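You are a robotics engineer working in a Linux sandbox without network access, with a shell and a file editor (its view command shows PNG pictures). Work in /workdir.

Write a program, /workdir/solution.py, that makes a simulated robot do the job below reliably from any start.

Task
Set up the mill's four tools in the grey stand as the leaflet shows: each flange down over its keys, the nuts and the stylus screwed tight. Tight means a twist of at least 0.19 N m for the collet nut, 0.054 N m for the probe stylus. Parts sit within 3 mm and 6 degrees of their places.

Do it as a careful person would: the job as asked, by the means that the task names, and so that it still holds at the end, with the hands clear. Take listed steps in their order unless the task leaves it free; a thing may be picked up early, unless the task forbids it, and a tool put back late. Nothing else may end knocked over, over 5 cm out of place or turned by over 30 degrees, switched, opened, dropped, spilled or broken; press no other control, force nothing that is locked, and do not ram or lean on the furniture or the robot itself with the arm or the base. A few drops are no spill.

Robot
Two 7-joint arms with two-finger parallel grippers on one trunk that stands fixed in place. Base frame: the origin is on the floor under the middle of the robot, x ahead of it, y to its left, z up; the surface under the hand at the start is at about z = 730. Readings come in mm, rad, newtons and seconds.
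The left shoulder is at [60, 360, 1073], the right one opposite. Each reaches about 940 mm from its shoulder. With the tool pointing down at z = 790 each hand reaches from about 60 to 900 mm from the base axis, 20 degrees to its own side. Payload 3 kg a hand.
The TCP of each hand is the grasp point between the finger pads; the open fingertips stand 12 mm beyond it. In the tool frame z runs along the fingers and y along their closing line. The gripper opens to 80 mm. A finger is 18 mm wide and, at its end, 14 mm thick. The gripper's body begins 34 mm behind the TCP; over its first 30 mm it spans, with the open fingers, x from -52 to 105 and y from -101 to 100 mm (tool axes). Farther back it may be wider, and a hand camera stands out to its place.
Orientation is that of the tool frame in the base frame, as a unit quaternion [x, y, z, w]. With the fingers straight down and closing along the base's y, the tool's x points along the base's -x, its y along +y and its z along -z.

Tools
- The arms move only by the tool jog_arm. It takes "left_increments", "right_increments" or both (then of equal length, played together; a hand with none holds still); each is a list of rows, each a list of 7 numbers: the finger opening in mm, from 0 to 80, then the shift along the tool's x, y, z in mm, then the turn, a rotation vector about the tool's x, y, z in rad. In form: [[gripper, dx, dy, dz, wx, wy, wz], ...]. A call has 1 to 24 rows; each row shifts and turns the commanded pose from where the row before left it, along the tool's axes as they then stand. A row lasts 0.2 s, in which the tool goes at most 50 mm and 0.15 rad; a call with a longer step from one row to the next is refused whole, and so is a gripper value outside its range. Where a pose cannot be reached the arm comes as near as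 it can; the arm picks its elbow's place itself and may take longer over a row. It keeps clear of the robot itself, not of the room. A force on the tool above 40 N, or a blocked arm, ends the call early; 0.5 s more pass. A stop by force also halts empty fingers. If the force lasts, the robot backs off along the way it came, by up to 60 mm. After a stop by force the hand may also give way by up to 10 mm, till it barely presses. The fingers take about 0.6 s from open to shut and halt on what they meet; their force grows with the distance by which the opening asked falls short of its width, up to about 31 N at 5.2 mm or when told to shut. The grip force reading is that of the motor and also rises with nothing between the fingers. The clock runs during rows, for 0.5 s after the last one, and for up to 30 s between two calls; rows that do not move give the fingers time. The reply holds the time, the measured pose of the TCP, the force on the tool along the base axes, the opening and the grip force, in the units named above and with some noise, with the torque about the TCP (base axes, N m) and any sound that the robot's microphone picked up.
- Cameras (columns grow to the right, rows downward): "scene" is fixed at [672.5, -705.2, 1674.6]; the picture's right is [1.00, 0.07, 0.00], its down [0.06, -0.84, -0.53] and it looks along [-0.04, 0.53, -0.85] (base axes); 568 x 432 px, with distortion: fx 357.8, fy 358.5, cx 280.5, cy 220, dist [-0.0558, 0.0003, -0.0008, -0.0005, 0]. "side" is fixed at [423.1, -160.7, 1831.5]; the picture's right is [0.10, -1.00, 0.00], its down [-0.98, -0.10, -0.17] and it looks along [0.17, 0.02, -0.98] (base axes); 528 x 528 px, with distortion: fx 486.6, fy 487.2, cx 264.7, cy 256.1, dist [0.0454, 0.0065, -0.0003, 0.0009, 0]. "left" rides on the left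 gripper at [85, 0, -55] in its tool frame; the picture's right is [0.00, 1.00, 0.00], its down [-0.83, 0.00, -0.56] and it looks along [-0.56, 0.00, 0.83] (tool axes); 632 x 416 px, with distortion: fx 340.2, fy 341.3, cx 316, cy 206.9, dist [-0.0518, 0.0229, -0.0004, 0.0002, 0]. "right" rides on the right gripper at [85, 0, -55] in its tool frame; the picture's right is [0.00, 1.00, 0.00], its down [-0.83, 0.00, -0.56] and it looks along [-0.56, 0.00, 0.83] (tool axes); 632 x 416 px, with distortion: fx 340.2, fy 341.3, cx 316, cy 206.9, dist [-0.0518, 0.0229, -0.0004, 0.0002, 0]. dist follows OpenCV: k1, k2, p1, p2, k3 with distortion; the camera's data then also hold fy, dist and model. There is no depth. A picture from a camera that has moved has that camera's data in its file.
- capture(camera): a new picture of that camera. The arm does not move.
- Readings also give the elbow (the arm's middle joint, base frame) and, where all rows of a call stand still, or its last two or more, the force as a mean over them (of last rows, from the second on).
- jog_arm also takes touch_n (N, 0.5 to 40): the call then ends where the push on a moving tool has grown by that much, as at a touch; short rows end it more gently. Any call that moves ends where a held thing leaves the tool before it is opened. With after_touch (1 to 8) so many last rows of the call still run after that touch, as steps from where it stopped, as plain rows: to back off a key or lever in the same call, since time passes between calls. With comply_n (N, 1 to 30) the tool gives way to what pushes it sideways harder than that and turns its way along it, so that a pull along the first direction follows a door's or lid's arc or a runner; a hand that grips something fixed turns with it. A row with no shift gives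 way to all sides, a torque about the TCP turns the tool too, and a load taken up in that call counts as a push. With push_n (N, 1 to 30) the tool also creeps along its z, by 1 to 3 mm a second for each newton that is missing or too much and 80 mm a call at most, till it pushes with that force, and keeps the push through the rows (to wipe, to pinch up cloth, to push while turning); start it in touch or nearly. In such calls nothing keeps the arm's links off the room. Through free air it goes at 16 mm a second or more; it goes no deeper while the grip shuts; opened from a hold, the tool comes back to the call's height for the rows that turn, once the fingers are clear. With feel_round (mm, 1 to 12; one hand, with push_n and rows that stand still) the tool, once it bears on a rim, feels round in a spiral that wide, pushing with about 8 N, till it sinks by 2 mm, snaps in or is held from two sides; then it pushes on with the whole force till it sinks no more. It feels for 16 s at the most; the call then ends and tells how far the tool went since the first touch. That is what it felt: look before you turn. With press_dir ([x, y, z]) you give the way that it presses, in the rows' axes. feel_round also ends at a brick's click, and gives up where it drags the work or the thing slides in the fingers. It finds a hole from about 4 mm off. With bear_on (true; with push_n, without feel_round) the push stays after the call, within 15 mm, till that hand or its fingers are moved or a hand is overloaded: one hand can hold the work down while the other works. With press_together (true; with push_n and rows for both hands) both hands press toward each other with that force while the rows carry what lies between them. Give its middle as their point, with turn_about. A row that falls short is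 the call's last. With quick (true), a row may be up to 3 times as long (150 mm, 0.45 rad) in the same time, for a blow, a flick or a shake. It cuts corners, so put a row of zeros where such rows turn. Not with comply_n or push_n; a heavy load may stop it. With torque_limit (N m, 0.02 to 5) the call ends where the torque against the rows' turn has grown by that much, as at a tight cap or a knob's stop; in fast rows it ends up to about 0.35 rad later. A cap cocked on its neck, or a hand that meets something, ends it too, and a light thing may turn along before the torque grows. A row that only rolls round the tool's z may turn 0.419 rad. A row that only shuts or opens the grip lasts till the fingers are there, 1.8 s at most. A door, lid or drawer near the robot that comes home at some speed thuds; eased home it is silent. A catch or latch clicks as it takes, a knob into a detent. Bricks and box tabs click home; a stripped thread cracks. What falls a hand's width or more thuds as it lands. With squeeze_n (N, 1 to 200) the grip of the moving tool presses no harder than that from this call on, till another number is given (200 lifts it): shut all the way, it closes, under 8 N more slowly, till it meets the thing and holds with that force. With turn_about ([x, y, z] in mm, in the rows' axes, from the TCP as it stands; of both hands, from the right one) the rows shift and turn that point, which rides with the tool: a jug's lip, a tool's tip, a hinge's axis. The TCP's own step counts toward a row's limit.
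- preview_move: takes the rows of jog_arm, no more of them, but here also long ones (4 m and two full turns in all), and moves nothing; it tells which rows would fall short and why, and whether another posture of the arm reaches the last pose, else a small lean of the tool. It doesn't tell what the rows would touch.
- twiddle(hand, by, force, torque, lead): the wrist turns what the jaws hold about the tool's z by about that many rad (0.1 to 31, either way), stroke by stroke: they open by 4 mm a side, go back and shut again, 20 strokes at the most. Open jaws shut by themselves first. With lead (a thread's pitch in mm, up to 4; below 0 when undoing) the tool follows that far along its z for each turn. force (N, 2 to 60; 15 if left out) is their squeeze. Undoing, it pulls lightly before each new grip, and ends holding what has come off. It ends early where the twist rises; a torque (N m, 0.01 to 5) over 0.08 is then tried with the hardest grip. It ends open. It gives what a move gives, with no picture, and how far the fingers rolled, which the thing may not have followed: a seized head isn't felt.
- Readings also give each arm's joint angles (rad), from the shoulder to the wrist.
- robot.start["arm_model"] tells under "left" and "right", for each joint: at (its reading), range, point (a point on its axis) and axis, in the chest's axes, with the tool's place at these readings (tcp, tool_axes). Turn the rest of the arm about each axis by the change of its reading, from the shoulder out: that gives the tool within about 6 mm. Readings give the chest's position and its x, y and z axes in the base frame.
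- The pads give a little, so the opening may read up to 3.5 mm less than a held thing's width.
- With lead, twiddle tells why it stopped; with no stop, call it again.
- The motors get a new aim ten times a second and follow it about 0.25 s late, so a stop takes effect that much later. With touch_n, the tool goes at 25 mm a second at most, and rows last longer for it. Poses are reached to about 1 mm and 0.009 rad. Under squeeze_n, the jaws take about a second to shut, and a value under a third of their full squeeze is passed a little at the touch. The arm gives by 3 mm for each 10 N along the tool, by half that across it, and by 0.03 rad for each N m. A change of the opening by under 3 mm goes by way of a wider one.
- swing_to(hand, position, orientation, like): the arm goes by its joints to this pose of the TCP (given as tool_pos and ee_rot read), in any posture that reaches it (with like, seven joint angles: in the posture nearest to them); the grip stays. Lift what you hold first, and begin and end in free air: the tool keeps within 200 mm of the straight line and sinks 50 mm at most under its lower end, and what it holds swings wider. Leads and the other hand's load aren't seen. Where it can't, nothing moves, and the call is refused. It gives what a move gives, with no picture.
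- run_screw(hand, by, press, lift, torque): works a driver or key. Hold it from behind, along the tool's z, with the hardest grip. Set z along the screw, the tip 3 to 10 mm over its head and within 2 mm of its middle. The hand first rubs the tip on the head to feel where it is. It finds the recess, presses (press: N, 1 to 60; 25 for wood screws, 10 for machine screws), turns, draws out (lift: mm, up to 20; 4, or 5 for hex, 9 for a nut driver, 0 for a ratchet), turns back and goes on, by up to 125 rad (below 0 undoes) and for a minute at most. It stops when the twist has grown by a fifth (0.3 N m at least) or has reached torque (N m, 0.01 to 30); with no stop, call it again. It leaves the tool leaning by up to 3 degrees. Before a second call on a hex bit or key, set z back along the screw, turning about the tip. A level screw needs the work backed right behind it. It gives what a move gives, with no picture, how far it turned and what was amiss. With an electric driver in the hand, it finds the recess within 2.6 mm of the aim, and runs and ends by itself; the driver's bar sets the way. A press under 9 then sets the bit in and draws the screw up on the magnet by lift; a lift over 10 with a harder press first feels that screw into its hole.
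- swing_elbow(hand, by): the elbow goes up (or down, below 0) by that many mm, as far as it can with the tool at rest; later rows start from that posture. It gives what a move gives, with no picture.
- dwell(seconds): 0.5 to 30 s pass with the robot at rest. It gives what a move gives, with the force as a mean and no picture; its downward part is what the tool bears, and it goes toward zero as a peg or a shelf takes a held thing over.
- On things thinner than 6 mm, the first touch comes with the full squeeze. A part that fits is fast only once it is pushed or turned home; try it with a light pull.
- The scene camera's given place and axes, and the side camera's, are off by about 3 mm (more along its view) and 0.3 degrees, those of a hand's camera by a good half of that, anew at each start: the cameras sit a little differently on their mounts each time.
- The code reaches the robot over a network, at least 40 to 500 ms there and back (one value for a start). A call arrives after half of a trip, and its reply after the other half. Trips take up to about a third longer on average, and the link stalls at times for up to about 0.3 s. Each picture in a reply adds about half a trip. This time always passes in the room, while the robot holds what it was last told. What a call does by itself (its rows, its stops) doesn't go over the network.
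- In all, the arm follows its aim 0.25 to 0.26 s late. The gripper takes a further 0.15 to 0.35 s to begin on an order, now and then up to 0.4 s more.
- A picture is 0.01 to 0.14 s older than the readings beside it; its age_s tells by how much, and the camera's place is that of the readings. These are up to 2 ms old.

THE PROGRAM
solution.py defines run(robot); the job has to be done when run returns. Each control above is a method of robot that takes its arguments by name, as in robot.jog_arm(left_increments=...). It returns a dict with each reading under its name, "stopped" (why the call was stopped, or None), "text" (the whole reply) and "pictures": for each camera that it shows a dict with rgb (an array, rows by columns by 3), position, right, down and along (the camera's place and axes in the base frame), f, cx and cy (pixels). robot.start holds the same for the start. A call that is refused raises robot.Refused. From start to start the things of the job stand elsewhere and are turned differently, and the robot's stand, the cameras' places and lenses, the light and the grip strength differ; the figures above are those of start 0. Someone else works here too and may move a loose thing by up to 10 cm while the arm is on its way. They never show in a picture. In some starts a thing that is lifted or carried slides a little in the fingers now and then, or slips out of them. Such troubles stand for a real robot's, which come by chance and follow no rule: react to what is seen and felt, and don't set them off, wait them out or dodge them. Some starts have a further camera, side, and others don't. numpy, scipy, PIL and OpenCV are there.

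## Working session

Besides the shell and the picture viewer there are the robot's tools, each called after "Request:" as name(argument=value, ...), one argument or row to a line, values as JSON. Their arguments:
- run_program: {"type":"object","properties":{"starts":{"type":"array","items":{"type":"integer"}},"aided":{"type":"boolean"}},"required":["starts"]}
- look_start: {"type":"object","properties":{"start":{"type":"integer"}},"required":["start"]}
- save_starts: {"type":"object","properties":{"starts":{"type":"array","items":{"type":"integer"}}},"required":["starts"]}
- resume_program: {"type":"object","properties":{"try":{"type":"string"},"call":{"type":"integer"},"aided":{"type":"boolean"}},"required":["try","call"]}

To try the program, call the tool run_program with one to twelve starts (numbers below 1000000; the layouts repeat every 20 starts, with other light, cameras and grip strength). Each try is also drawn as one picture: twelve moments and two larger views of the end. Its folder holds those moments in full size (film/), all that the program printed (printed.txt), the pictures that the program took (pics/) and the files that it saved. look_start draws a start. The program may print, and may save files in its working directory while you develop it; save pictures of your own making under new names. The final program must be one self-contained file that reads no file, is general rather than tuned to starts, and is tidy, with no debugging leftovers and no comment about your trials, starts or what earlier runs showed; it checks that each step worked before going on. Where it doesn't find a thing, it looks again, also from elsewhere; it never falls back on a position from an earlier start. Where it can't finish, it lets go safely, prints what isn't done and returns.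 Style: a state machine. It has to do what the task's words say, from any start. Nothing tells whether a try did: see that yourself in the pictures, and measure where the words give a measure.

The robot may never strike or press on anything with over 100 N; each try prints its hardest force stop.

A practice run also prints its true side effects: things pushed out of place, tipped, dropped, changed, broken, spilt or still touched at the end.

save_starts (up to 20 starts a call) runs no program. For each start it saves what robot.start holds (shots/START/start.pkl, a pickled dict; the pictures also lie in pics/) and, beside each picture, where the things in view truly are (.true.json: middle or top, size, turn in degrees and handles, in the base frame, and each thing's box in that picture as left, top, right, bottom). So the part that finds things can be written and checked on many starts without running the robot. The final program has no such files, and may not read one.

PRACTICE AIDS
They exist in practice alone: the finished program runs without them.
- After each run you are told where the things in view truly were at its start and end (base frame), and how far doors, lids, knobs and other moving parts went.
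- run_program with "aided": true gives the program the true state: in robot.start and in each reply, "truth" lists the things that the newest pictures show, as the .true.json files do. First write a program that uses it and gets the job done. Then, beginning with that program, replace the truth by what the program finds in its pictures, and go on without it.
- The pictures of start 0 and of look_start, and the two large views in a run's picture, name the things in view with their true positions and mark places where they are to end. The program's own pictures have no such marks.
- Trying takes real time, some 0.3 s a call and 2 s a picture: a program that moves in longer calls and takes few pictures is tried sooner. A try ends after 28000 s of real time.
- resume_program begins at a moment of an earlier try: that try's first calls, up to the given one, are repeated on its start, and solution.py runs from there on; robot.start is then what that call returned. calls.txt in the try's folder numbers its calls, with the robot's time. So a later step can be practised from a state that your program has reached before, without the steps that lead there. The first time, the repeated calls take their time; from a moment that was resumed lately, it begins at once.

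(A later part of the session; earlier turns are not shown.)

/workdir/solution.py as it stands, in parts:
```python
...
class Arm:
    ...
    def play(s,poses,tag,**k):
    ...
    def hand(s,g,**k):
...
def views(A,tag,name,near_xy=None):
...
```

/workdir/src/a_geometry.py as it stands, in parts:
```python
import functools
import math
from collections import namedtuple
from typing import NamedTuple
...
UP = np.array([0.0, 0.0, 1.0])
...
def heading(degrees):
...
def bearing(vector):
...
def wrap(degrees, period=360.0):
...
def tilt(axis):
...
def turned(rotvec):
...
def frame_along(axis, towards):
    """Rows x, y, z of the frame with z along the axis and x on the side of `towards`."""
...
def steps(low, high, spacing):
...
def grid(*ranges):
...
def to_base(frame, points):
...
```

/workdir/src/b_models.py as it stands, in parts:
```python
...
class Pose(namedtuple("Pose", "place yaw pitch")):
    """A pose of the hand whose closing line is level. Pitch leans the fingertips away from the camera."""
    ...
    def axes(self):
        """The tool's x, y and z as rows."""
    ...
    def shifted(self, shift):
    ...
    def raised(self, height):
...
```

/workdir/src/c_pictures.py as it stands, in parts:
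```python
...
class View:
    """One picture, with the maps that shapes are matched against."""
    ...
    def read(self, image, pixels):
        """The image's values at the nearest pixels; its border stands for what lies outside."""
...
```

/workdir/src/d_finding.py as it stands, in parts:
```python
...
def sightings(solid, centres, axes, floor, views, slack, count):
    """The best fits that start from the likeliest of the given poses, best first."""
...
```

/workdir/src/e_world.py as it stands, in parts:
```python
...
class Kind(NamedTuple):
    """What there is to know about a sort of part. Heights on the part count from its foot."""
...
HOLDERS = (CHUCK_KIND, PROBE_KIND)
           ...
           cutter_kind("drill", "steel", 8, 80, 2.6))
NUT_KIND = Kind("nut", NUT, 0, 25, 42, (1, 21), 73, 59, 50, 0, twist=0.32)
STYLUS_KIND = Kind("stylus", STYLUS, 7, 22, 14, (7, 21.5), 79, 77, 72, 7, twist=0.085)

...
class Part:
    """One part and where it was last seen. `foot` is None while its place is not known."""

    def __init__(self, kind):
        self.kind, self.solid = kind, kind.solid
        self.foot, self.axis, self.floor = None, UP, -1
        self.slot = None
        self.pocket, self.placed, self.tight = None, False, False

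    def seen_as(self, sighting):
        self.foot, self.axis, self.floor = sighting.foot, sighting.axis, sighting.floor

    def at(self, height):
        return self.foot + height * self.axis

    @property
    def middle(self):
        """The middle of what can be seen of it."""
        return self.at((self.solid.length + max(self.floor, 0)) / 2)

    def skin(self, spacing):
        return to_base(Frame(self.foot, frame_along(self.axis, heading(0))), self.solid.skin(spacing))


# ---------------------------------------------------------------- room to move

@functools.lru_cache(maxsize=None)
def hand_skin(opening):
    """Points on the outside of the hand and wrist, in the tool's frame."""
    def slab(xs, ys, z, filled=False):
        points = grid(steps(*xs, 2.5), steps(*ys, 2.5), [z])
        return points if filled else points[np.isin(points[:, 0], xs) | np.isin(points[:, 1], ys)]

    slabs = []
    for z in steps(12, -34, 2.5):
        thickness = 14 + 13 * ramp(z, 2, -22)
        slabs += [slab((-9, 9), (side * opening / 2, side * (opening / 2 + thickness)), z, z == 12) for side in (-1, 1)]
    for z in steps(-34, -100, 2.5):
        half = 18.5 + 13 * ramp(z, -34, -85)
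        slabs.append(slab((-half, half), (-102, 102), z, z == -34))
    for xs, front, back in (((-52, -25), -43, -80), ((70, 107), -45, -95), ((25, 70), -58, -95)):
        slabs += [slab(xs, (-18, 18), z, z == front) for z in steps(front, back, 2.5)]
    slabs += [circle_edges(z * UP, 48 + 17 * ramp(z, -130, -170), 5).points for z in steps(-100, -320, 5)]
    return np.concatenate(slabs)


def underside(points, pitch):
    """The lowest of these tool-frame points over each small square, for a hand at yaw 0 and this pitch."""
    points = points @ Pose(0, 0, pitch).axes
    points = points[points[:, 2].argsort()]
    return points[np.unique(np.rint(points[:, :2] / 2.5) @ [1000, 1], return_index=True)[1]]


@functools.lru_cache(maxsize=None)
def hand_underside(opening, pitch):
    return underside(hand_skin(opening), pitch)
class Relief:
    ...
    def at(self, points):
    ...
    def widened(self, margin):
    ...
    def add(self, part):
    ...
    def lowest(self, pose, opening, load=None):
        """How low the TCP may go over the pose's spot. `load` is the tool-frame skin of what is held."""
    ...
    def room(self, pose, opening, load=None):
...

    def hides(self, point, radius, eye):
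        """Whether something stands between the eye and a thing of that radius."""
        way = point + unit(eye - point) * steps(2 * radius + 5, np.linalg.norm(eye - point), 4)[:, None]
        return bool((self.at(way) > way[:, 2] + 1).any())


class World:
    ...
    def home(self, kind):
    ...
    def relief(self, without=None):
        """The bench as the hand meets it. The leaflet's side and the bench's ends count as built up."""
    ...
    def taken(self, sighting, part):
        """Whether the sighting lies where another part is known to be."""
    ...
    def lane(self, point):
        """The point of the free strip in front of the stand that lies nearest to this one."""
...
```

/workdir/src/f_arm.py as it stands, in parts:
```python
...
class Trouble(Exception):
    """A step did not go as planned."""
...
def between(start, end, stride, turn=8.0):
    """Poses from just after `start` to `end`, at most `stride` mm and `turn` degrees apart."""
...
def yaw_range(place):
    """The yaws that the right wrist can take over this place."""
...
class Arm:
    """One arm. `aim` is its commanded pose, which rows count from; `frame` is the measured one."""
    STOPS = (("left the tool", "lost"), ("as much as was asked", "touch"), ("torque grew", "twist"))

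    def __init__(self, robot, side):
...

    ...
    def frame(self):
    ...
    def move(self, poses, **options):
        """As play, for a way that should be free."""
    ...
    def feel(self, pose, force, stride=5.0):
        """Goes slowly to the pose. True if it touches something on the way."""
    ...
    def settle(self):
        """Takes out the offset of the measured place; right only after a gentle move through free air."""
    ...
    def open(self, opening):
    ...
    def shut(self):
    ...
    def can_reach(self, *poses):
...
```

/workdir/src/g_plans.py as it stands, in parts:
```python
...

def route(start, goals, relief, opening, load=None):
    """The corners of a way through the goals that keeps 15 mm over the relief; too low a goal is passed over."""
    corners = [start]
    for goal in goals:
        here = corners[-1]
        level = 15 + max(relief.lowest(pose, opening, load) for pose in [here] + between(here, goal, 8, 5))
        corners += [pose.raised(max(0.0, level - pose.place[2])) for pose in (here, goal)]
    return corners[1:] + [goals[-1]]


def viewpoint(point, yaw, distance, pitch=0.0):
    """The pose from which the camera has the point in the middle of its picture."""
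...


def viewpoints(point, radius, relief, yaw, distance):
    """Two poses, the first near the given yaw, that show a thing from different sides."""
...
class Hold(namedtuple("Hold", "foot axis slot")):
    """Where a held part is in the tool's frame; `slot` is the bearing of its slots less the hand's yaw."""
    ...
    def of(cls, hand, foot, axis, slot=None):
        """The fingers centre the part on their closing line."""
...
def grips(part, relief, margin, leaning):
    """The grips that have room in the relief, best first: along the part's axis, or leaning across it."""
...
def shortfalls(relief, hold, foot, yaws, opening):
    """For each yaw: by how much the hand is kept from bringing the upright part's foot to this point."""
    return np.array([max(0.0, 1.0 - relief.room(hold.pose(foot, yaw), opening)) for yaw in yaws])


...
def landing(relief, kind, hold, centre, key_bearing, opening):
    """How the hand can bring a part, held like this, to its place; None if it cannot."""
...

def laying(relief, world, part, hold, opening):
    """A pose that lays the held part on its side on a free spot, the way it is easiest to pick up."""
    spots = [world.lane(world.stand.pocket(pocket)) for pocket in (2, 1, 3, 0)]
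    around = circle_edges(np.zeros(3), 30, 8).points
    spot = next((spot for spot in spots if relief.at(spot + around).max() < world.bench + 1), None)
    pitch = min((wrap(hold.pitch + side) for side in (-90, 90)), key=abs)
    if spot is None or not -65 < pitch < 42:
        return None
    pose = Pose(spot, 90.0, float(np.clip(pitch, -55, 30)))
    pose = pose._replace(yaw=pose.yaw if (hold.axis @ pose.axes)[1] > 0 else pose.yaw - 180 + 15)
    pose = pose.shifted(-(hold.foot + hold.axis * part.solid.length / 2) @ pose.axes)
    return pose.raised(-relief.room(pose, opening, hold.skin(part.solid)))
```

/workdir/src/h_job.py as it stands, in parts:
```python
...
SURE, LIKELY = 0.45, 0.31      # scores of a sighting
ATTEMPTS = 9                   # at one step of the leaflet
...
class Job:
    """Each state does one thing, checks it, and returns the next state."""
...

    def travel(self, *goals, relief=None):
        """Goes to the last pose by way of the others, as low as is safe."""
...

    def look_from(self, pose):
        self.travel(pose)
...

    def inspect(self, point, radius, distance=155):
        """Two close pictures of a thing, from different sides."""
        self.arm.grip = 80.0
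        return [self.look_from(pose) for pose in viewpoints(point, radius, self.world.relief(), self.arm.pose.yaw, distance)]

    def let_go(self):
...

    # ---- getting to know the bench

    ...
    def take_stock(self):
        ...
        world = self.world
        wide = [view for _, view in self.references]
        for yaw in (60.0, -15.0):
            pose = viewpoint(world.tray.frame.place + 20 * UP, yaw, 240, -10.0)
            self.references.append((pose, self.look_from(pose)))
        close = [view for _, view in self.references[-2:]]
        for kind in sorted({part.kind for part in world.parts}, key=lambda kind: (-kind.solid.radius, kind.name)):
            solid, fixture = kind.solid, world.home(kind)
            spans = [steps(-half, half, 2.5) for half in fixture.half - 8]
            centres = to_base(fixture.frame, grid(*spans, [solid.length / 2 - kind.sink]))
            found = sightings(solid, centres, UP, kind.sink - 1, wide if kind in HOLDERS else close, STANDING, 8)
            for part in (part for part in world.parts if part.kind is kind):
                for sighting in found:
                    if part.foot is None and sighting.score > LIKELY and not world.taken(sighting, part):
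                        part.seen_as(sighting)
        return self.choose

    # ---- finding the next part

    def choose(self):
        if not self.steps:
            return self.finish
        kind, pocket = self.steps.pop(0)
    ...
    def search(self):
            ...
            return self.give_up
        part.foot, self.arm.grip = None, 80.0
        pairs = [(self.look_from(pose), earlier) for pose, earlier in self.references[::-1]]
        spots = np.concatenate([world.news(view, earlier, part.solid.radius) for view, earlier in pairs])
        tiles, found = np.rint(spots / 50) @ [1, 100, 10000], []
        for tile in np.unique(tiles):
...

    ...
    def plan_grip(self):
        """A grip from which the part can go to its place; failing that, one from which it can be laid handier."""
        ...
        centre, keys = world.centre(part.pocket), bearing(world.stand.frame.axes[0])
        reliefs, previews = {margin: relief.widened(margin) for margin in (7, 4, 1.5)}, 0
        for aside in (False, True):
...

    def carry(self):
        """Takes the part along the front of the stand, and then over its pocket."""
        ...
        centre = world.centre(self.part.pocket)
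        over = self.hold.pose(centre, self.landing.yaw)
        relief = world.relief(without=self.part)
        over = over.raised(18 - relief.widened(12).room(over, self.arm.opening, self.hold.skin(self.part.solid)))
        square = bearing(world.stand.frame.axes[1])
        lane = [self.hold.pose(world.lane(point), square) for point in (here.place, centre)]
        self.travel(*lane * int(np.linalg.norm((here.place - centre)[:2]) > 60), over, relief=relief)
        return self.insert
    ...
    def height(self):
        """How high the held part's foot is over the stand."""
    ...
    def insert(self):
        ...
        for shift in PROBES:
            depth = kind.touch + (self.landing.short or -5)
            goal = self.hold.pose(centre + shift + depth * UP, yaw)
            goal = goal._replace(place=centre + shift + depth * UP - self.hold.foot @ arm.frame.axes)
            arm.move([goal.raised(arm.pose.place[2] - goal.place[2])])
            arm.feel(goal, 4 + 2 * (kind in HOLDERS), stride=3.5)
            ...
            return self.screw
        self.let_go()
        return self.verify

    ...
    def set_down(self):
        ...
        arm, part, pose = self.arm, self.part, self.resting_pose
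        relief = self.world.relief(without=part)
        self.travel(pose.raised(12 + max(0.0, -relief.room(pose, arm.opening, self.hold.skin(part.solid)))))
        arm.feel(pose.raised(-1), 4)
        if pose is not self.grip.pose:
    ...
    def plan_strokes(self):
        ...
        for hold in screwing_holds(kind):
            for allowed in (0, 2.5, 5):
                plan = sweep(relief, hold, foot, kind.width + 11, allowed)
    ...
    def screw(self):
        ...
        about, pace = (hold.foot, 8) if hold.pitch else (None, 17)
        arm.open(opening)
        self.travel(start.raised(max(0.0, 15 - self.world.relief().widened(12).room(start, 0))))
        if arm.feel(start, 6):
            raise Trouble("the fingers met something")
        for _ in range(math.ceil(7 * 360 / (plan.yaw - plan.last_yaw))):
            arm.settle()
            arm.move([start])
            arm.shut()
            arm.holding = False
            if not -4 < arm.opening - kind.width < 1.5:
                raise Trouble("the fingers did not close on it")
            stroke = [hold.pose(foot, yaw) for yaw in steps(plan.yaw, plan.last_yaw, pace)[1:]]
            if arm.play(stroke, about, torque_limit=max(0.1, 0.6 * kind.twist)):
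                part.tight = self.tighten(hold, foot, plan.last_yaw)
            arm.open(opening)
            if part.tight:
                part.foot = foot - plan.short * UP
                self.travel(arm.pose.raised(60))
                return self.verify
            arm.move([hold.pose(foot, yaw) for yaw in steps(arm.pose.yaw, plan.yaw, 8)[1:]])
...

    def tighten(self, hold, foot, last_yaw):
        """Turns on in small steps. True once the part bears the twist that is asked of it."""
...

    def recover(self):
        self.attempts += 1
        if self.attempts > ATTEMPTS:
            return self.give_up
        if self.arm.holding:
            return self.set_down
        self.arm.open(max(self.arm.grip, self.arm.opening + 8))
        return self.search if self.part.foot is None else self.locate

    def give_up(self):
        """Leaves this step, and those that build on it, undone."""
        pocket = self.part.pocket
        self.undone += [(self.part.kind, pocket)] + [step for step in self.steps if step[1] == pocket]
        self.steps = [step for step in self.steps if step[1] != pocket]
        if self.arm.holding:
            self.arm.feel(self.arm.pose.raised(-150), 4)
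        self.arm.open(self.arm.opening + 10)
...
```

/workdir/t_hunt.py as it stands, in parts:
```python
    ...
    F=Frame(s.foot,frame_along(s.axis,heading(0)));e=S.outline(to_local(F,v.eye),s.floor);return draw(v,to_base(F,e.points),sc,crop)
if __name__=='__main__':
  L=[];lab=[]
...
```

```bash
cd /workdir && cat > ed.py <<'EOF'
def sub(path,a,b):
    path='/workdir/src/'+path if not path.startswith('/') else path
    s=open(path).read(); assert s.count(a)==1,(path,a,s.count(a)); open(path,'w').write(s.replace(a,b))
def cut(path,start,end,new):
    path='/workdir/src/'+path
    s=open(path).read(); assert s.count(start)==1,(path,start,s.count(start)); i=s.index(start); j=s.index(end,i+len(start)) if end else len(s)
    open(path,'w').write(s[:i]+new+s[j:])
EOF
python - <<'EOF'
from ed import *
sub('e_world.py','NUT_KIND = Kind("nut", NUT, 0, 25, 42, (1, 21), 73, 59, 50, 0, twist=0.32)','NUT_KIND = Kind("nut", NUT, 0, 25, 42, (1, 21), 59.4, 56, 50, 0, twist=0.32)')
sub('e_world.py','79, 77, 72, 7, twist=0.085)','79, 74, 72, 7, twist=0.08)')
sub('e_world.py','''    def hides(self''','''    def above(self, pose, opening, margin, load=None):
        """The pose, raised if need be to keep that margin over everything, even what is between the fingers."""
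        return pose.raised(max(0.0, margin - min(self.room(pose, gap, load) for gap in (0, opening))))

    def hides(self''')
cut('g_plans.py','def route(','def viewpoint(','''def route(start, goals, relief, opening, load=None):
    """The corners of a way through the goals that keeps 15 mm over the relief; too low a goal is passed over."""
    corners = [start]
    for goal in goals:
        here = corners[-1]
        level = 15 + max(relief.lowest(pose, gap, load) for pose in [here] + between(here, goal, 8, 5) for gap in (0, opening))
        corners += [pose.raised(max(0.0, level - pose.place[2])) for pose in (here, goal)]
    return corners[1:] + [goals[-1]]


''')
sub('g_plans.py','max(0.0, 1.0 - relief.room(hold.pose(foot, yaw), opening))','max(0.0, 1.8 - relief.room(hold.pose(foot, yaw), opening))')
cut('g_plans.py','def laying(',None,'''def laying(relief, world, part, hold, opening):
    """A pose that lays the held part on a free spot with its top towards the robot; None if there is none."""
    pitch, options = min((wrap(hold.pitch + side) for side in (-90, 90)), key=abs), []
    load, middle = hold.skin(part.solid), hold.foot + hold.axis * part.solid.length / 2
    for pocket in (2, 3, 1) if -65 < pitch < 42 else ():
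        spot = world.lane(world.stand.pocket(pocket))
        for yaw in steps(*yaw_range(spot), 15):
            pose = Pose(spot, yaw, float(np.clip(pitch, -55, 30)))
            pose = pose.shifted(-middle @ pose.axes)
            pose = pose.raised(-relief.room(pose, opening, load))
            fall = to_base(pose, load)[:, 2].min() - world.bench
            if fall < 10:
                options.append((fall + 5 * (hold.axis @ pose.axes) @ world.stand.frame.axes[1], pose))
    return min(options, key=lambda option: option[0])[1] if options else None
''')
cut('h_job.py','    def travel(','    def look_from','''    @property
    def load(self):
        return self.hold.skin(self.part.solid) if self.arm.holding else None

    def surroundings(self, margin):
        """The relief of everything that is not in the hand."""
        return self.world.relief(without=self.part if self.arm.holding else None).widened(margin)

    def travel(self, *goals):
        """Goes to the last pose by way of the others, as low as is safe."""
        arm, poses = self.arm, [self.arm.pose]
        for corner in route(arm.pose, goals, self.surroundings(12), arm.opening if arm.holding else arm.grip, self.load):
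            if np.linalg.norm(corner.place - poses[-1].place) > 0.01 or corner[1:] != poses[-1][1:]:
                poses += between(poses[-1], corner, 30 if arm.holding else 45)
        arm.move(poses[1:])

    def lower(self, pose, slack):
        """Brings the open hand down to the pose, gently, and at most `slack` mm short of it."""
        arm = self.arm
        above = self.surroundings(12).above(pose, arm.grip, 3)
        self.travel(above.raised(15))
        if not arm.feel(above, 6):
            arm.settle()
            arm.feel(pose, 6, stride=4)
        if arm.frame.place[2] > pose.place[2] + slack:
            raise Trouble("the fingers met something")

    def take(self, width):
        self.arm.shut()
        if not -4 < self.arm.opening - width < 1.5:
            self.arm.holding = False
            raise Trouble("the fingers did not close on it")

    def let_go(self, opening):
        """Opens the fingers, and rises until they have room to open fully."""
        arm = self.arm
        arm.open(opening)
        self.hold = None
        arm.move(between(arm.pose, self.surroundings(12).above(arm.pose.raised(10), 80, 10), 25))
        arm.grip = 80.0

''')
cut('h_job.py','        self.arm.grip = 80.0\n        return [self.look_from(pose) for pose in viewpoints','    # ---- getting to know','''        poses = viewpoints(point, radius, self.world.relief(), self.arm.pose.yaw, distance)
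        return [self.look_from(pose) for pose in poses]

''')
cut('h_job.py','        close = [view for _, view in self.references[-2:]]','    # ---- finding the next','''        for kind in sorted({part.kind for part in world.parts}, key=lambda kind: (-kind.solid.radius, kind.name)):
            found = self.at_home(kind, [view for _, view in self.references])
            for part in (part for part in world.parts if part.kind is kind):
                for sighting in found:
                    if part.foot is None and sighting.score > LIKELY and not world.taken(sighting, part):
                        part.seen_as(sighting)
        return self.choose

    def at_home(self, kind, views):
        """Sightings of such a part standing in its rack or tray, in pictures taken from the reference poses."""
        fixture = self.world.home(kind)
        spans = [steps(-half, half, 2.5) for half in fixture.half - 8]
        centres = to_base(fixture.frame, grid(*spans, [kind.solid.length / 2 - kind.sink]))
        return sightings(kind.solid, centres, UP, kind.sink - 1, views[:-2] if kind in HOLDERS else views[-2:], STANDING, 8)

''')
sub('h_job.py','''        wide = [view for _, view in self.references]
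''','')
sub('h_job.py','''        part.foot, self.arm.grip = None, 80.0
        pairs = [(self.look_from(pose), earlier) for pose, earlier in self.references[::-1]]
''','''        part.foot = None
        pairs = [(self.look_from(pose), earlier) for pose, earlier in self.references]
''')
sub('h_job.py','tiles, found = np.rint(spots / 50) @ [1, 100, 10000], []','tiles, found = np.rint(spots / 50) @ [1, 100, 10000], self.at_home(part.kind, [view for view, _ in pairs])')
cut('h_job.py','        reliefs, previews = ','    def carry(','''        reliefs, unreachable = {margin: relief.widened(margin) for margin in (7, 4, 1.5)}, set()
        for aside, leaning, margin in itertools.product((False, True), (False, True), reliefs):
            for grip in grips(part, reliefs[margin], margin, leaning):
                attitude = (aside, round(grip.pose.yaw / 25), round(grip.pose.pitch))
                if attitude in unreachable:
                    continue
                plan = None if aside else landing(others, part.kind, grip.hold, centre, keys, grip.opening)
                goal = (laying(others, world, part, grip.hold, grip.opening) if aside else
                        plan and grip.hold.pose(centre + part.kind.mouth * UP, plan.yaw))
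                if goal:
                    if self.arm.can_reach(grip.pose.raised(60), grip.pose, grip.pose.raised(60), goal):
                        return grip, plan, goal if aside else grip.pose
                    unreachable.add(attitude)
        raise Trouble("there is no room to grip it")

    def grasp(self):
        self.grip, self.landing, self.resting_pose = self.plan_grip()
        self.arm.grip = self.grip.opening
        self.lower(self.grip.pose, 3)
        self.take(self.grip.width)
        self.hold = Hold.of(self.arm.frame, self.part.foot, self.part.axis, self.grip.hold.slot)
        return self.lift

    def lift(self):
        arm = self.arm
        if arm.feel(self.surroundings(3).above(arm.pose.raised(8), arm.opening, 8, self.load), 22):
            arm.holding = False
            raise Trouble("it is stuck")
        return self.carry if self.landing else self.set_down

''')
cut('h_job.py','''        over = self.hold.pose(centre, self.landing.yaw)''','        square = bearing','''        over = self.surroundings(12).above(self.hold.pose(centre, self.landing.yaw), self.arm.opening, 18, self.load)
''')
sub('h_job.py',', over, relief=relief)',', over)')
sub('h_job.py','''            depth = kind.touch + (self.landing.short or -5)
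            goal = self.hold.pose(centre + shift + depth * UP, yaw)
            goal = goal._replace(place=centre + shift + depth * UP - self.hold.foot @ arm.frame.axes)
''','''            foot = centre + shift + (kind.touch + self.landing.short - 5) * UP
            goal = Pose(foot - self.hold.foot @ arm.frame.axes, yaw, self.hold.pitch)
''')
sub('h_job.py','''        self.let_go()
        return self.verify''','''        self.let_go(self.grip.opening)
        return self.verify''')
cut('h_job.py','''        relief = self.world.relief(without=part)
        self.travel(pose.raised(12''','        arm.feel(pose.raised(-1)','''        self.travel(self.surroundings(3).above(pose, arm.opening, 15, self.load))
''')
sub('h_job.py','''        self.let_go()
        return self.locate''','''        self.let_go(self.grip.opening)
        return self.locate''')
sub('h_job.py','for allowed in (0, 2.5, 5):','for allowed in (1, 3.5, 6):')
cut('h_job.py','''        arm.open(opening)
        self.travel(start.raised''','    def tighten','''        arm.open(opening)
        self.hold = None
        self.lower(start, 2)
        for _ in range(math.ceil(7 * 360 / (plan.yaw - plan.last_yaw))):
            arm.settle()
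            arm.move([start])
            self.take(kind.width)
            stroke = [hold.pose(foot, yaw) for yaw in steps(plan.yaw, plan.last_yaw, pace)[1:]]
            if arm.play(stroke, about, torque_limit=max(0.1, 0.6 * kind.twist)):
                part.tight = self.tighten(hold, foot, plan.last_yaw)
            if part.tight:
                part.foot = foot - plan.short * UP
                self.let_go(opening)
                return self.verify
            arm.open(opening)
            arm.move([hold.pose(foot, yaw) for yaw in steps(arm.pose.yaw, plan.yaw, pace)])
        raise Trouble("it does not get tight")

''')
cut('h_job.py','    def recover(self):','    def give_up','''    def recover(self):
        arm, part = self.arm, self.part
        self.attempts += 1
        if self.attempts > ATTEMPTS:
            return self.give_up
        if arm.holding and self.hold:
            return self.set_down
        next_state = self.search if part.foot is None else self.locate
        if self.hold and np.linalg.norm((to_base(arm.frame, self.hold.foot) - part.foot)[:2]) > 50:
            centre = self.world.centre(part.pocket)
            part.seen_as(Sighting(0.0, centre + part.kind.touch * UP, UP, part.kind.hidden - 1))
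            next_state = self.verify if np.linalg.norm((arm.frame.place - centre)[:2]) < 50 else self.search
        self.let_go(max(arm.grip, arm.opening + 10))
        return next_state

''')
sub('h_job.py','''        if self.arm.holding:
            self.arm.feel(self.arm.pose.raised(-150), 4)
        self.arm.open(self.arm.opening + 10)
''','''        if self.arm.holding and self.hold:
            self.arm.feel(self.arm.pose.raised(-250), 4)
        self.let_go(self.arm.opening + 10)
''')
sub('a_geometry.py','import functools\n','import functools\nimport itertools\n')
EOF
cat > src/0_doc.txt <<'EOF'
"""Sets up the mill's four tools in the stand, in the leaflet's order.

The right hand does the work and its camera finds everything, by fitting the shapes of the fixtures and parts to
the edges in its pictures. Lengths are in mm and angles in degrees.
"""
EOF
cat > debug.py <<'EOF'


# ======== debug
import json as _json, pickle as _pickle, time as _time, traceback as _tb
np.set_printoptions(suppress=True, linewidth=220, precision=1)
_LOG=[];_CALLS=[];_PICS=[]
_NAMES={'chuck':'chuck','probe':'touch probe','red collet':'large','green collet':'medium','blue collet':'small','end mill':'end mill','chamfer mill':'chamfer','drill':'drill','nut':'nut','stylus':'stylus'}
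def _log(*a):
    _LOG.append(' '.join(str(x) for x in a))
class _Proxy:
    def __init__(s,r): s._r=r;s.start=r.start;s.Refused=r.Refused;s.clock=0;s.truth=[];s.n=0;s.job=None
    def __getattr__(s,name):
        f=getattr(s._r,name)
        def call(**k):
            try: r=f(**k)
            except s._r.Refused as e:
                _log('   REFUSED',name,e);_CALLS.append((name,k,str(e)));raise
            s.n+=1
            c=dict(r);c['pictures']={n:{a:b for a,b in p.items() if a!='rgb'} for n,p in (r.get('pictures') or {}).items()}
            _CALLS.append((name,k,c));s.clock=r.get('clock',s.clock)
            if name=='capture':
                s.truth=r.get('truth') or []
                _PICS.append(dict(name=str(len(_PICS)),tool=list(map(float,r['right_tool_pos'])),rot=list(map(float,r['right_ee_rot'])),opening=r['right_opening'],truth=s.truth))
                _log('   %6.1f #%d picture %d'%(s.clock,s.n,len(_PICS)-1))
            elif name=='preview_move':
                if 'fall short' in r['text']: _log('   preview',r['text'][:200].replace('\n',' | '))
            elif 'left_increments' not in k:
                ex=[l[:110] for l in r['text'].split('\n') if not l.startswith(('clock','left_','right_','chest','left joints','right joints','stops so far','truth'))]
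                A=Rotation.from_quat(r['right_ee_rot']).as_matrix().T
                _log('   %6.1f #%d'%(s.clock,s.n),len(k.get('right_increments',[])),{a:b for a,b in k.items() if a not in('right_increments','turn_about','press_dir')} or '',np.array(r['right_tool_pos']),'yaw %.0f p %.0f'%(bearing(A[1])-90,math.degrees(math.atan2(-A[0,2],-A[2,2]))),'F',r['right_force'],'Tz',r['right_ft_torque'][2],'op',r['right_opening'],'j7',r['right_joint angles'][6],ex or '')
            return r
        return call
def _wrap(name,after=None):
    f=getattr(Job,name)
    @functools.wraps(f)
    def g(s,*a,**k):
        if not after: _log('%6.1f #%d STATE'%(s.robot.clock,s.robot.n),name,s.part and (s.part.kind.name,s.part.pocket),'att',s.attempts)
        t=_time.process_time()
        try: r=f(s,*a,**k)
        except Exception as e:
            if not after: _log('  TROUBLE',repr(e))
            raise
        if after: after(s,r,*a)
        if _time.process_time()-t>5: _log('  cpu',name,round(_time.process_time()-t,1))
        return r
    setattr(Job,name,g)
def _true(s,c):
    T=[x for x in s.robot.truth if _NAMES[s.part.kind.name] in x['name']]
    if not T: return ''
    x=min(T,key=lambda x:np.linalg.norm(np.array(x['centre'])-c));return 'TRUE %s yaw %s tilt %s z %s'%(x['centre'],x['yaw'],x['tilt'],x['foot_top_z'])
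def _seen(s,r,*a):
    p=s.part;c=p.at(p.solid.length/2);_log('  SEEN',r,'centre',c,'foot z %.1f tilt %.1f bearing %.0f'%(p.foot[2],tilt(p.axis),bearing(p.axis)),'slot',p.slot,_true(s,c))
def _held(s,r):
    f=to_base(s.arm.frame,s.hold.foot);c=f+s.hold.axis@s.arm.frame.axes*s.part.solid.length/2;_log('  HELD',s.hold.foot,'pitch %.1f'%s.hold.pitch,'foot',f,'centre',c,_true(s,c))
for _n in 'survey calibrate take_stock choose locate search judge grasp lift carry insert set_down screw verify recover give_up finish nudge'.split():
    if hasattr(Job,_n): _wrap(_n)
_wrap('examine',_seen);_wrap('check_hold',_held)
_wrap('refined',lambda s,r,a,v:_log('  refined score %.2f -> %.2f'%(a.score,r.score),a.foot,'tilt %.1f'%tilt(a.axis),'floor',a.floor))
_wrap('plan_grip',lambda s,r:_log('  GRIP',r[0].pose,'op',r[0].opening,'merit %.1f'%r[0].merit,'hold',r[0].hold,r[1],'' if r[1] else r[2]))
_wrap('plan_strokes',lambda s,r:_log('  STROKES',r))
_wrap('entered',lambda s,r,c:_log('  entered',r,c,'height %.1f'%s.height()))
_wrap('calibrate',lambda s,r:_log('  CAL bench %.1f'%s.world.bench,[f.frame.place for f in s.world.fixtures],s.camera.mount*[1,1,1,1e3,1e3,1e3],s.camera.offset))
_wrap('take_stock',lambda s,r:_log('  STOCK',[(p.kind.name,p.foot) for p in s.world.parts]))
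_wrap('search',lambda s,r:_log('  LEADS',s.part.foot,[(round(l.score,2),l.foot) for l in s.leads]))
def run(robot):
    P=_Proxy(robot);J=Job(P)
    try: _MAIN(J)
    except Exception: _log(_tb.format_exc());print(_tb.format_exc())
    finally:
        print('clock',P.clock,'calls',P.n,'pictures',len(_PICS))
        open('log.txt','w').write('\n'.join(_LOG)+'\n');_json.dump(_PICS,open('log.json','w'))
        _pickle.dump(({k:v for k,v in robot.start.items() if k!='pictures'},_CALLS),open('calls.pkl','wb'))
def _MAIN(J): J.run()
EOF
cat > build.py <<'EOF'
import glob,sys
s=open('/workdir/src/0_doc.txt').read()+''.join(open(f).read() for f in sorted(glob.glob('/workdir/src/[a-z]_*.py')))
for f in sys.argv[1:]: s+=open(f).read()
compile(s,'solution.py','exec');open('/workdir/solution.py','w').write(s);print(s.count('\n'),'lines')
EOF
python build.py debug.py && python -m pyflakes solution.py 2>&1 | head
```

```text
1703 lines
python3.13: No module named pyflakes
```

```bash
cd /workdir && cat > mock.py <<'EOF'
"""kinematic mock: shakes out logic errors, no pictures"""
import sys,time
from lab import *
def world(W):
    W.stand.frame=Frame(np.array([670,-189.8,822.]),frame_along(UP,heading(-90)));W.rack.frame=Frame(np.array([600,132,822.]),frame_along(UP,heading(90)));W.tray.frame=Frame(np.array([604,-512,754.]),frame_along(UP,heading(90)))
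    xy=[(559,91),(559,173),(641,91),(641,173),(547,-512),(547,-570),(547,-454),(667,-446),(667,-490),(667,-534),(602,-449),(607,-512),(612,-576),(667,-578)]
    for p,q,s in zip(W.parts,xy,[55,115,150,105]+[None]*10):
        p.foot=np.r_[q,W.home(p.kind).frame.place[2]-p.kind.sink];p.floor=p.kind.sink-1;p.slot=s
class Mock:
    class Refused(Exception): pass
    def __init__(s,verbose=False):
        s.f=Frame(np.array([500,-247,1039.]),Pose(0,0,0).axes);s.op=80;s.clock=0;s.job=None;s.n=0;s.turn=0;s.v=verbose;s.start=s.reply()
    def reply(s,stop=None):
        r=dict(stopped=stop,text=stop or '',clock=s.clock)
        for h in('left','right'): r.update({h+'_tool_pos':s.f.place.copy(),h+'_ee_rot':Rotation.from_matrix(s.f.axes.T).as_quat(),h+'_opening':s.op,h+'_ft_torque':[0,0,0.5*(s.turn>1500)]})
        return r
    def jog_arm(s,right_increments,**k):
        J=s.job;s.n+=1;s.clock+=0.7;assert 1<=len(right_increments)<=24
        for r in right_increments:
            r=np.array(r,float);assert np.linalg.norm(r[1:4])<=50 and (np.linalg.norm(r[4:])<=0.15 or (not r[1:6].any() and abs(r[6])<=0.419)),r
            s.op=r[0] or (J.part.kind.width if sys._getframe(2).f_code.co_name=='take' and sys._getframe(3).f_code.co_name=='screw' else J.grip.width if s.op>J.grip.width else s.op)
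            a=np.array(k.get('turn_about',[0,0,0]));A=turned(r[4:]).T@s.f.axes
            s.f=Frame(to_base(s.f,r[1:4]+a)-a@A,A);s.clock+=max(0.2,np.linalg.norm(r[1:4])/25*('touch_n' in k))
            if 'torque_limit' in k:
                s.turn+=math.degrees(np.linalg.norm(r[4:]))
                if s.turn>1500: return s.reply('torque grew')
            if 'touch_n' in k and J.hold and s.state=='insert':
                d=822+J.part.kind.touch-to_base(s.f,J.hold.foot)[2]
                if d>0: s.f=Frame(s.f.place+d*UP,s.f.axes);s.turn=0;return s.reply('as much as was asked')
        if s.v: print('     ',len(right_increments),s.f.place,k.keys())
        return s.reply()
    def dwell(s,seconds): s.clock+=seconds;return s.reply()
    def preview_move(s,right_increments): assert len(right_increments)<=24;return s.reply()
def make(verbose=False):
    M=Mock(verbose);J=Job(M);M.job=J;world(J.world);J.arm.look=lambda c:None;J.check_hold=lambda:None
    def examine(h):
        J.inspect(J.part.middle,J.part.solid.radius);return True
    J.examine=examine;return M,J
def go(M,J,show=True):
    st=J.choose
    while st:
        M.state=st.__name__;t=time.time();st=st()
        if show and M.state in('grasp','screw','set_down'): print('%5.0f %3d'%(M.clock,M.n),M.state,J.part.kind.name,J.grip.pose,J.grip.opening,J.landing,'%.1fs'%(time.time()-t),J.plan_strokes()[0].pitch if M.state=='screw' else '',J.plan_strokes()[1:] if M.state=='screw' else '')
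if __name__=='__main__':
    M,J=make();t=time.time();go(M,J);print(M.clock,M.n,time.time()-t)
EOF
python mock.py 2>&1 | sed 's/np.float64//g; s/\(\.[0-9]\)[0-9]*/\1/g'
```

```text
   12   6 grasp chuck Pose(place=array([641.,  91., 876.]), yaw=np.int64(15), pitch=0.0) 48.5 Landing(yaw=(-44.9), last_yaw=(-44.9), short=(0.0)) 0.2s  
   47  22 grasp chuck Pose(place=array([559.,  91., 876.]), yaw=np.int64(10), pitch=0.0) 48.5 Landing(yaw=(45.0), last_yaw=(45.0), short=(0.0)) 0.2s  
   82  38 grasp chuck Pose(place=array([559., 173., 876.]), yaw=np.int64(10), pitch=0.0) 48.5 Landing(yaw=(-14.9), last_yaw=(-14.9), short=(0.0)) 0.2s  
  119  54 grasp probe Pose(place=array([641., 173., 876.]), yaw=np.int64(30), pitch=0.0) 60.5 Landing(yaw=(15.0), last_yaw=(15.0), short=(0.0)) 0.2s  
  155  71 grasp red collet Pose(place=array([ 547., -512.,  781.]), yaw=(20.0), pitch=0.0) 42 Landing(yaw=(-0.4), last_yaw=(-0.4), short=(0.0)) 0.2s  
  185  87 grasp green collet Pose(place=array([ 547., -570.,  781.]), yaw=(20.0), pitch=0.0) 42 Landing(yaw=(2.6), last_yaw=(2.6), short=(0.0)) 0.2s  
  214 103 grasp blue collet Pose(place=array([ 547., -454.,  781.]), yaw=(20.0), pitch=0.0) 42 Landing(yaw=(-4.4), last_yaw=(-4.4), short=(0.0)) 0.2s  
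  243 118 grasp end mill Pose(place=array([ 667., -446.,  798.]), yaw=(30.0), pitch=0.0) 33 Landing(yaw=(-0.4), last_yaw=(-0.4), short=(0.0)) 0.2s  
  275 134 grasp chamfer mill Pose(place=array([ 667., -490.,  794.]), yaw=(30.0), pitch=0.0) 29 Landing(yaw=(2.6), last_yaw=(2.6), short=(0.0)) 0.2s  
  307 150 grasp drill Pose(place=array([ 667., -534.,  804.]), yaw=(20.0), pitch=0.0) 25 Landing(yaw=(-4.4), last_yaw=(-4.4), short=(0.0)) 0.2s  
  337 166 grasp nut Pose(place=array([ 602., -449.,  779.]), yaw=(40.0), pitch=0.0) 59 Landing(yaw=(213.6), last_yaw=(-78.3), short=(0.0)) 0.2s  
  435 209 screw nut Pose(place=array([ 602., -449.,  779.]), yaw=(40.0), pitch=0.0) 59 Landing(yaw=(213.6), last_yaw=(-78.3), short=(0.0)) 0.3s 0.0 (array([669.9, -66.8 , 876.8 ]), Landing(yaw=(213.6), last_yaw=(-78.3), short=(4.8)))
  450 217 grasp nut Pose(place=array([ 607., -512.,  779.]), yaw=(40.0), pitch=0.0) 59 Landing(yaw=(159.0), last_yaw=(19.0), short=(0.0)) 0.2s  
  570 289 screw nut Pose(place=array([ 607., -512.,  779.]), yaw=(40.0), pitch=0.0) 59 Landing(yaw=(159.0), last_yaw=(19.0), short=(0.0)) 0.3s 0.0 (array([ 670. , -148.8,  872.8]), Landing(yaw=(159.0), last_yaw=(23.0), short=(0.8)))
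  589 297 grasp nut Pose(place=array([ 611.0, -573.3,  775.1]), yaw=(110.0), pitch=(-35.0)) 59.0 Landing(yaw=(7.9), last_yaw=(-92.0), short=(0.0)) 10.5s  
  784 409 screw nut Pose(place=array([ 611.0, -573.3,  775.1]), yaw=(110.0), pitch=(-35.0)) 59.0 Landing(yaw=(7.9), last_yaw=(-92.0), short=(0.0)) 0.4s -35.0 (array([ 670.  , -230.8 ,  872.6]), Landing(yaw=(7.9), last_yaw=(-68.0), short=(0.6)))
  803 417 grasp stylus Pose(place=array([ 667., -578.,  769.]), yaw=(20.0), pitch=0.0) 31 Landing(yaw=(192.4), last_yaw=(-99.5), short=(0.0)) 0.2s  
  895 459 screw stylus Pose(place=array([ 667., -578.,  769.]), yaw=(20.0), pitch=0.0) 31 Landing(yaw=(192.4), last_yaw=(-99.5), short=(0.0)) 0.3s 0.0 (array([ 670.0, -312.8 ,  894.  ]), Landing(yaw=(192.4), last_yaw=(-99.5), short=(0.0)))
901.1 463 23.8
```

```bash
cd /workdir && python - <<'EOF'
from ed import *
sub('/workdir/debug.py','''        t=_time.process_time()
''','''        if name in('choose','locate','grasp','search','screw') and not s.arm.holding: _snap(s,name)
        t=_time.process_time()
''')
sub('/workdir/debug.py','def _true(s,c):','''_SNAPS=[];_REFS=[]
def _plain(v):
    return (type(v).__name__,[_plain(x) for x in v]) if isinstance(v,tuple) and hasattr(v,'_fields') else ('',v)
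def _unplain(v): return globals()[v[0]](*[_unplain(x) for x in v[1]]) if v[0] else v[1]
def _snap(s,name):
    W=s.world
    if not _REFS: _REFS.extend((tuple(p),{k:_plain(x) for k,x in vars(v).items() if k not in('camera','cache')}) for p,v in s.references)
    _SNAPS.append(_pickle.dumps(dict(state=name,clock=s.robot.clock,camera=vars(s.camera),bench=W.bench,fx=[tuple(f.frame) for f in(W.stand,W.rack,W.tray)],
        parts=[{k:v for k,v in vars(p).items() if k not in('kind','solid')} for p in W.parts],steps=[LEAFLET.index(x) for x in s.steps],
        part=s.part and W.parts.index(s.part),leads=[tuple(l) for l in s.leads],arm=(_plain(s.arm.aim),s.arm.yaw,s.arm.grip))))
def _restore(s,path,clock,state=None):
    refs,snaps=_pickle.load(open(path+'/snaps.pkl','rb'));snaps=[_pickle.loads(x) for x in snaps]
    d=[x for x in snaps if abs(x['clock']-clock)<0.06 and state in(None,x['state'])][0];W=s.world
    vars(s.camera).update(d['camera']);W.bench=d['bench']
    for f,x in zip((W.stand,W.rack,W.tray),d['fx']): f.frame=Frame(*x)
    for p,x in zip(W.parts,d['parts']): vars(p).update(x)
    s.steps=[LEAFLET[i] for i in d['steps']];s.part=None if d['part'] is None else W.parts[d['part']];s.leads=[Sighting(*l) for l in d['leads']]
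    s.arm.aim,s.arm.yaw,s.arm.grip=_unplain(d['arm'][0]),*d['arm'][1:]
    for p,x in refs:
        v=View.__new__(View);vars(v).update({k:_unplain(y) for k,y in x.items()});v.camera=s.camera;v.cache={};s.references.append((Pose(*p),v))
    return getattr(s,d['state'])
def _true(s,c):''')
sub('/workdir/debug.py','''        _pickle.dump(({k''','''        _pickle.dump((_REFS,_SNAPS),open('snaps.pkl','wb'))
        _pickle.dump(({k''')
EOF
python build.py debug.py
```

```text
1726 lines
```

Request:
run_program(
  starts=[7,4],
  aided=true,
)

```text
start 7: the program ran to its end; ended at 5 s after 3 calls; force stops 0; side effects: none; picture: runs/013_start7/film.png
truly, at the start (base frame, mm): collet chuck middle [559.0, 173.0, 808.0], turned -65.0 degrees; large collet middle [547.0, -512.0, 763.0], turned -90.0 degrees; end mill middle [667.0, -446.0, 771.0], turned -90.0 degrees; collet chuck middle [559.0, 91.0, 808.0], turned -125.0 degrees; medium collet middle [547.0, -570.0, 763.0], turned -90.0 degrees; chamfer mill middle [667.0, -490.0, 769.0], turned -90.0 degrees; collet chuck middle [641.0, 91.0, 808.0], turned -30.0 degrees; small collet middle [547.0, -454.0, 763.0], turned -90.0 degrees; twist drill middle [667.0, -534.0, 774.0], turned -90.0 degrees; touch probe middle [641.0, 173.0, 818.0], turned -75.0 degrees; collet nut middle [601.0, -446.0, 766.0], turned -89.0 degrees; collet nut middle [601.0, -508.0, 766.0], turned -96.0 degrees; collet nut middle [600.0, -583.0, 766.0], turned -92.0 degrees; probe stylus middle [667.0, -578.0, 771.0], turned -90.0 degrees; toe strap middle [581.0, 433.0, 737.0], turned 3.0 degrees; setting block middle [730.0, 418.0, 748.0], turned 0.0 degrees
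truly, at the end (base frame, mm): collet chuck middle [559.0, 173.0, 808.0], turned -65.0 degrees; large collet middle [547.0, -512.0, 763.0], turned -90.0 degrees; end mill middle [667.0, -446.0, 771.0], turned -90.0 degrees; collet chuck middle [559.0, 91.0, 808.0], turned -125.0 degrees; medium collet middle [547.0, -570.0, 763.0], turned -90.0 degrees; chamfer mill middle [667.0, -490.0, 769.0], turned -90.0 degrees; collet chuck middle [641.0, 91.0, 808.0], turned -30.0 degrees; small collet middle [547.0, -454.0, 763.0], turned -90.0 degrees; twist drill middle [667.0, -534.0, 774.0], turned -90.0 degrees; touch probe middle [641.0, 173.0, 818.0], turned -75.0 degrees; collet nut middle [601.0, -446.0, 766.0], turned -89.0 degrees; collet nut middle [601.0, -508.0, 766.0], turned -96.0 degrees; collet nut middle [600.0, -583.0, 766.0], turned -92.0 degrees; probe stylus middle [667.0, -578.0, 771.0], turned -90.0 degrees; toe strap middle [581.0, 505.0, 737.0], turned -2.0 degrees; toe strap middle [581.0, 433.0, 737.0], turned 3.0 degrees
Traceback (most recent call last):
  File "solution.py", line 1719, in run
    try: _MAIN(J)
         ~~~~~^^^
  File "solution.py", line 1726, in _MAIN
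    def _MAIN(J): J.run()
                  ~~~~~^^
  File "solution.py", line 1210, in run
    state = state()
  File "solution.py", line 1670, in g
    try: r=f(s,*a,**k)
           ~^^^^^^^^^^
  File "solution.py", line 1276, in survey
    self.references.append((pose, self.arm.look(self.camera)))
                                  ~~~~~~~~~~~~~^^^^^^^^^^^^^
  File "solution.py", line 1030, in look
    self.reply = self.robot.capture(camera=self.side)
                 ~~~~~~~~~~~~~~~~~~^^^^^^^^^^^^^^^^^^
  File "solution.py", line 1653, in call
    _PICS.append(dict(name=str(len(_PICS)),tool=list(map(float,r['right_tool_pos'])),rot=list(map(float,r['right_ee_rot'])),opening=r['right_opening'],truth=s.truth))
                                                               ~^^^^^^^^^^^^^^^^^^
KeyError: 'right_tool_pos'

clock 4.9 calls 3 pictures 0

start 4: the program ran to its end; ended at 4 s after 3 calls; force stops 0; side effects: none; picture: runs/013_start4/film.png
truly, at the start (base frame, mm): collet chuck middle [559.0, 173.0, 808.0], turned -65.0 degrees; large collet middle [547.0, -512.0, 763.0], turned -90.0 degrees; end mill middle [667.0, -446.0, 771.0], turned -90.0 degrees; collet chuck middle [559.0, 91.0, 808.0], turned -125.0 degrees; medium collet middle [547.0, -570.0, 763.0], turned -90.0 degrees; chamfer mill middle [667.0, -490.0, 769.0], turned -90.0 degrees; collet chuck middle [641.0, 91.0, 808.0], turned -30.0 degrees; small collet middle [547.0, -454.0, 763.0], turned -90.0 degrees; twist drill middle [667.0, -534.0, 774.0], turned -90.0 degrees; touch probe middle [641.0, 173.0, 818.0], turned -75.0 degrees; collet nut middle [607.0, -448.0, 766.0], turned -90.0 degrees; collet nut middle [607.0, -512.0, 766.0], turned -90.0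 degrees; collet nut middle [599.0, -571.0, 766.0], turned -91.0 degrees; probe stylus middle [667.0, -578.0, 771.0], turned -90.0 degrees; setting block middle [730.0, 418.0, 748.0], turned 0.0 degrees; toe strap middle [581.0, 433.0, 737.0], turned 3.0 degrees
truly, at the end (base frame, mm): collet chuck middle [559.0, 173.0, 808.0], turned -65.0 degrees; large collet middle [547.0, -512.0, 763.0], turned -90.0 degrees; end mill middle [667.0, -446.0, 771.0], turned -90.0 degrees; collet chuck middle [559.0, 91.0, 808.0], turned -125.0 degrees; medium collet middle [547.0, -570.0, 763.0], turned -90.0 degrees; chamfer mill middle [667.0, -490.0, 769.0], turned -90.0 degrees; collet chuck middle [641.0, 91.0, 808.0], turned -30.0 degrees; small collet middle [547.0, -454.0, 763.0], turned -90.0 degrees; twist drill middle [667.0, -534.0, 774.0], turned -90.0 degrees; touch probe middle [641.0, 173.0, 818.0], turned -75.0 degrees; collet nut middle [607.0, -448.0, 766.0], turned -90.0 degrees; collet nut middle [607.0, -512.0, 766.0], turned -90.0 degrees; collet nut middle [599.0, -571.0, 766.0], turned -91.0 degrees; probe stylus middle [667.0, -578.0, 771.0], turned -90.0 degrees; toe strap middle [581.0, 505.0, 737.0], turned -2.0 degrees; toe strap middle [581.0, 433.0, 737.0], turned 3.0 degrees
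Traceback (most recent call last):
  File "solution.py", line 1719, in run
    try: _MAIN(J)
         ~~~~~^^^
  File "solution.py", line 1726, in _MAIN
    def _MAIN(J): J.run()
                  ~~~~~^^
  File "solution.py", line 1210, in run
    state = state()
  File "solution.py", line 1670, in g
    try: r=f(s,*a,**k)
           ~^^^^^^^^^^
  File "solution.py", line 1276, in survey
    self.references.append((pose, self.arm.look(self.camera)))
                                  ~~~~~~~~~~~~~^^^^^^^^^^^^^
  File "solution.py", line 1030, in look
    self.reply = self.robot.capture(camera=self.side)
                 ~~~~~~~~~~~~~~~~~~^^^^^^^^^^^^^^^^^^
  File "solution.py", line 1653, in call
    _PICS.append(dict(name=str(len(_PICS)),tool=list(map(float,r['right_tool_pos'])),rot=list(map(float,r['right_ee_rot'])),opening=r['right_opening'],truth=s.truth))
                                                               ~^^^^^^^^^^^^^^^^^^
KeyError: 'right_tool_pos'

clock 3.4 calls 3 pictures 0
```

```bash
cd /workdir && python - <<'EOF'
from ed import *
sub('f_arm.py','''        self.reply = self.robot.capture(camera=self.side)
        return View(self.reply["pictures"][self.side], camera, self.frame, self.opening)''','''        return View(self.robot.capture(camera=self.side)["pictures"][self.side], camera, self.frame, self.opening)''')
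sub('/workdir/debug.py',"tool=list(map(float,r['right_tool_pos'])),rot=list(map(float,r['right_ee_rot'])),opening=r['right_opening']","tool=list(map(float,s.last['right_tool_pos'])),rot=list(map(float,s.last['right_ee_rot'])),opening=s.last['right_opening']")
sub('/workdir/debug.py',"            if name=='capture':","            if 'right_tool_pos' in r: s.last=r\n            if name=='capture':")
sub('/workdir/debug.py',"s.n=0;s.job=None","s.n=0;s.last=r.start")
EOF
python build.py debug.py
```

```text
1726 lines
```

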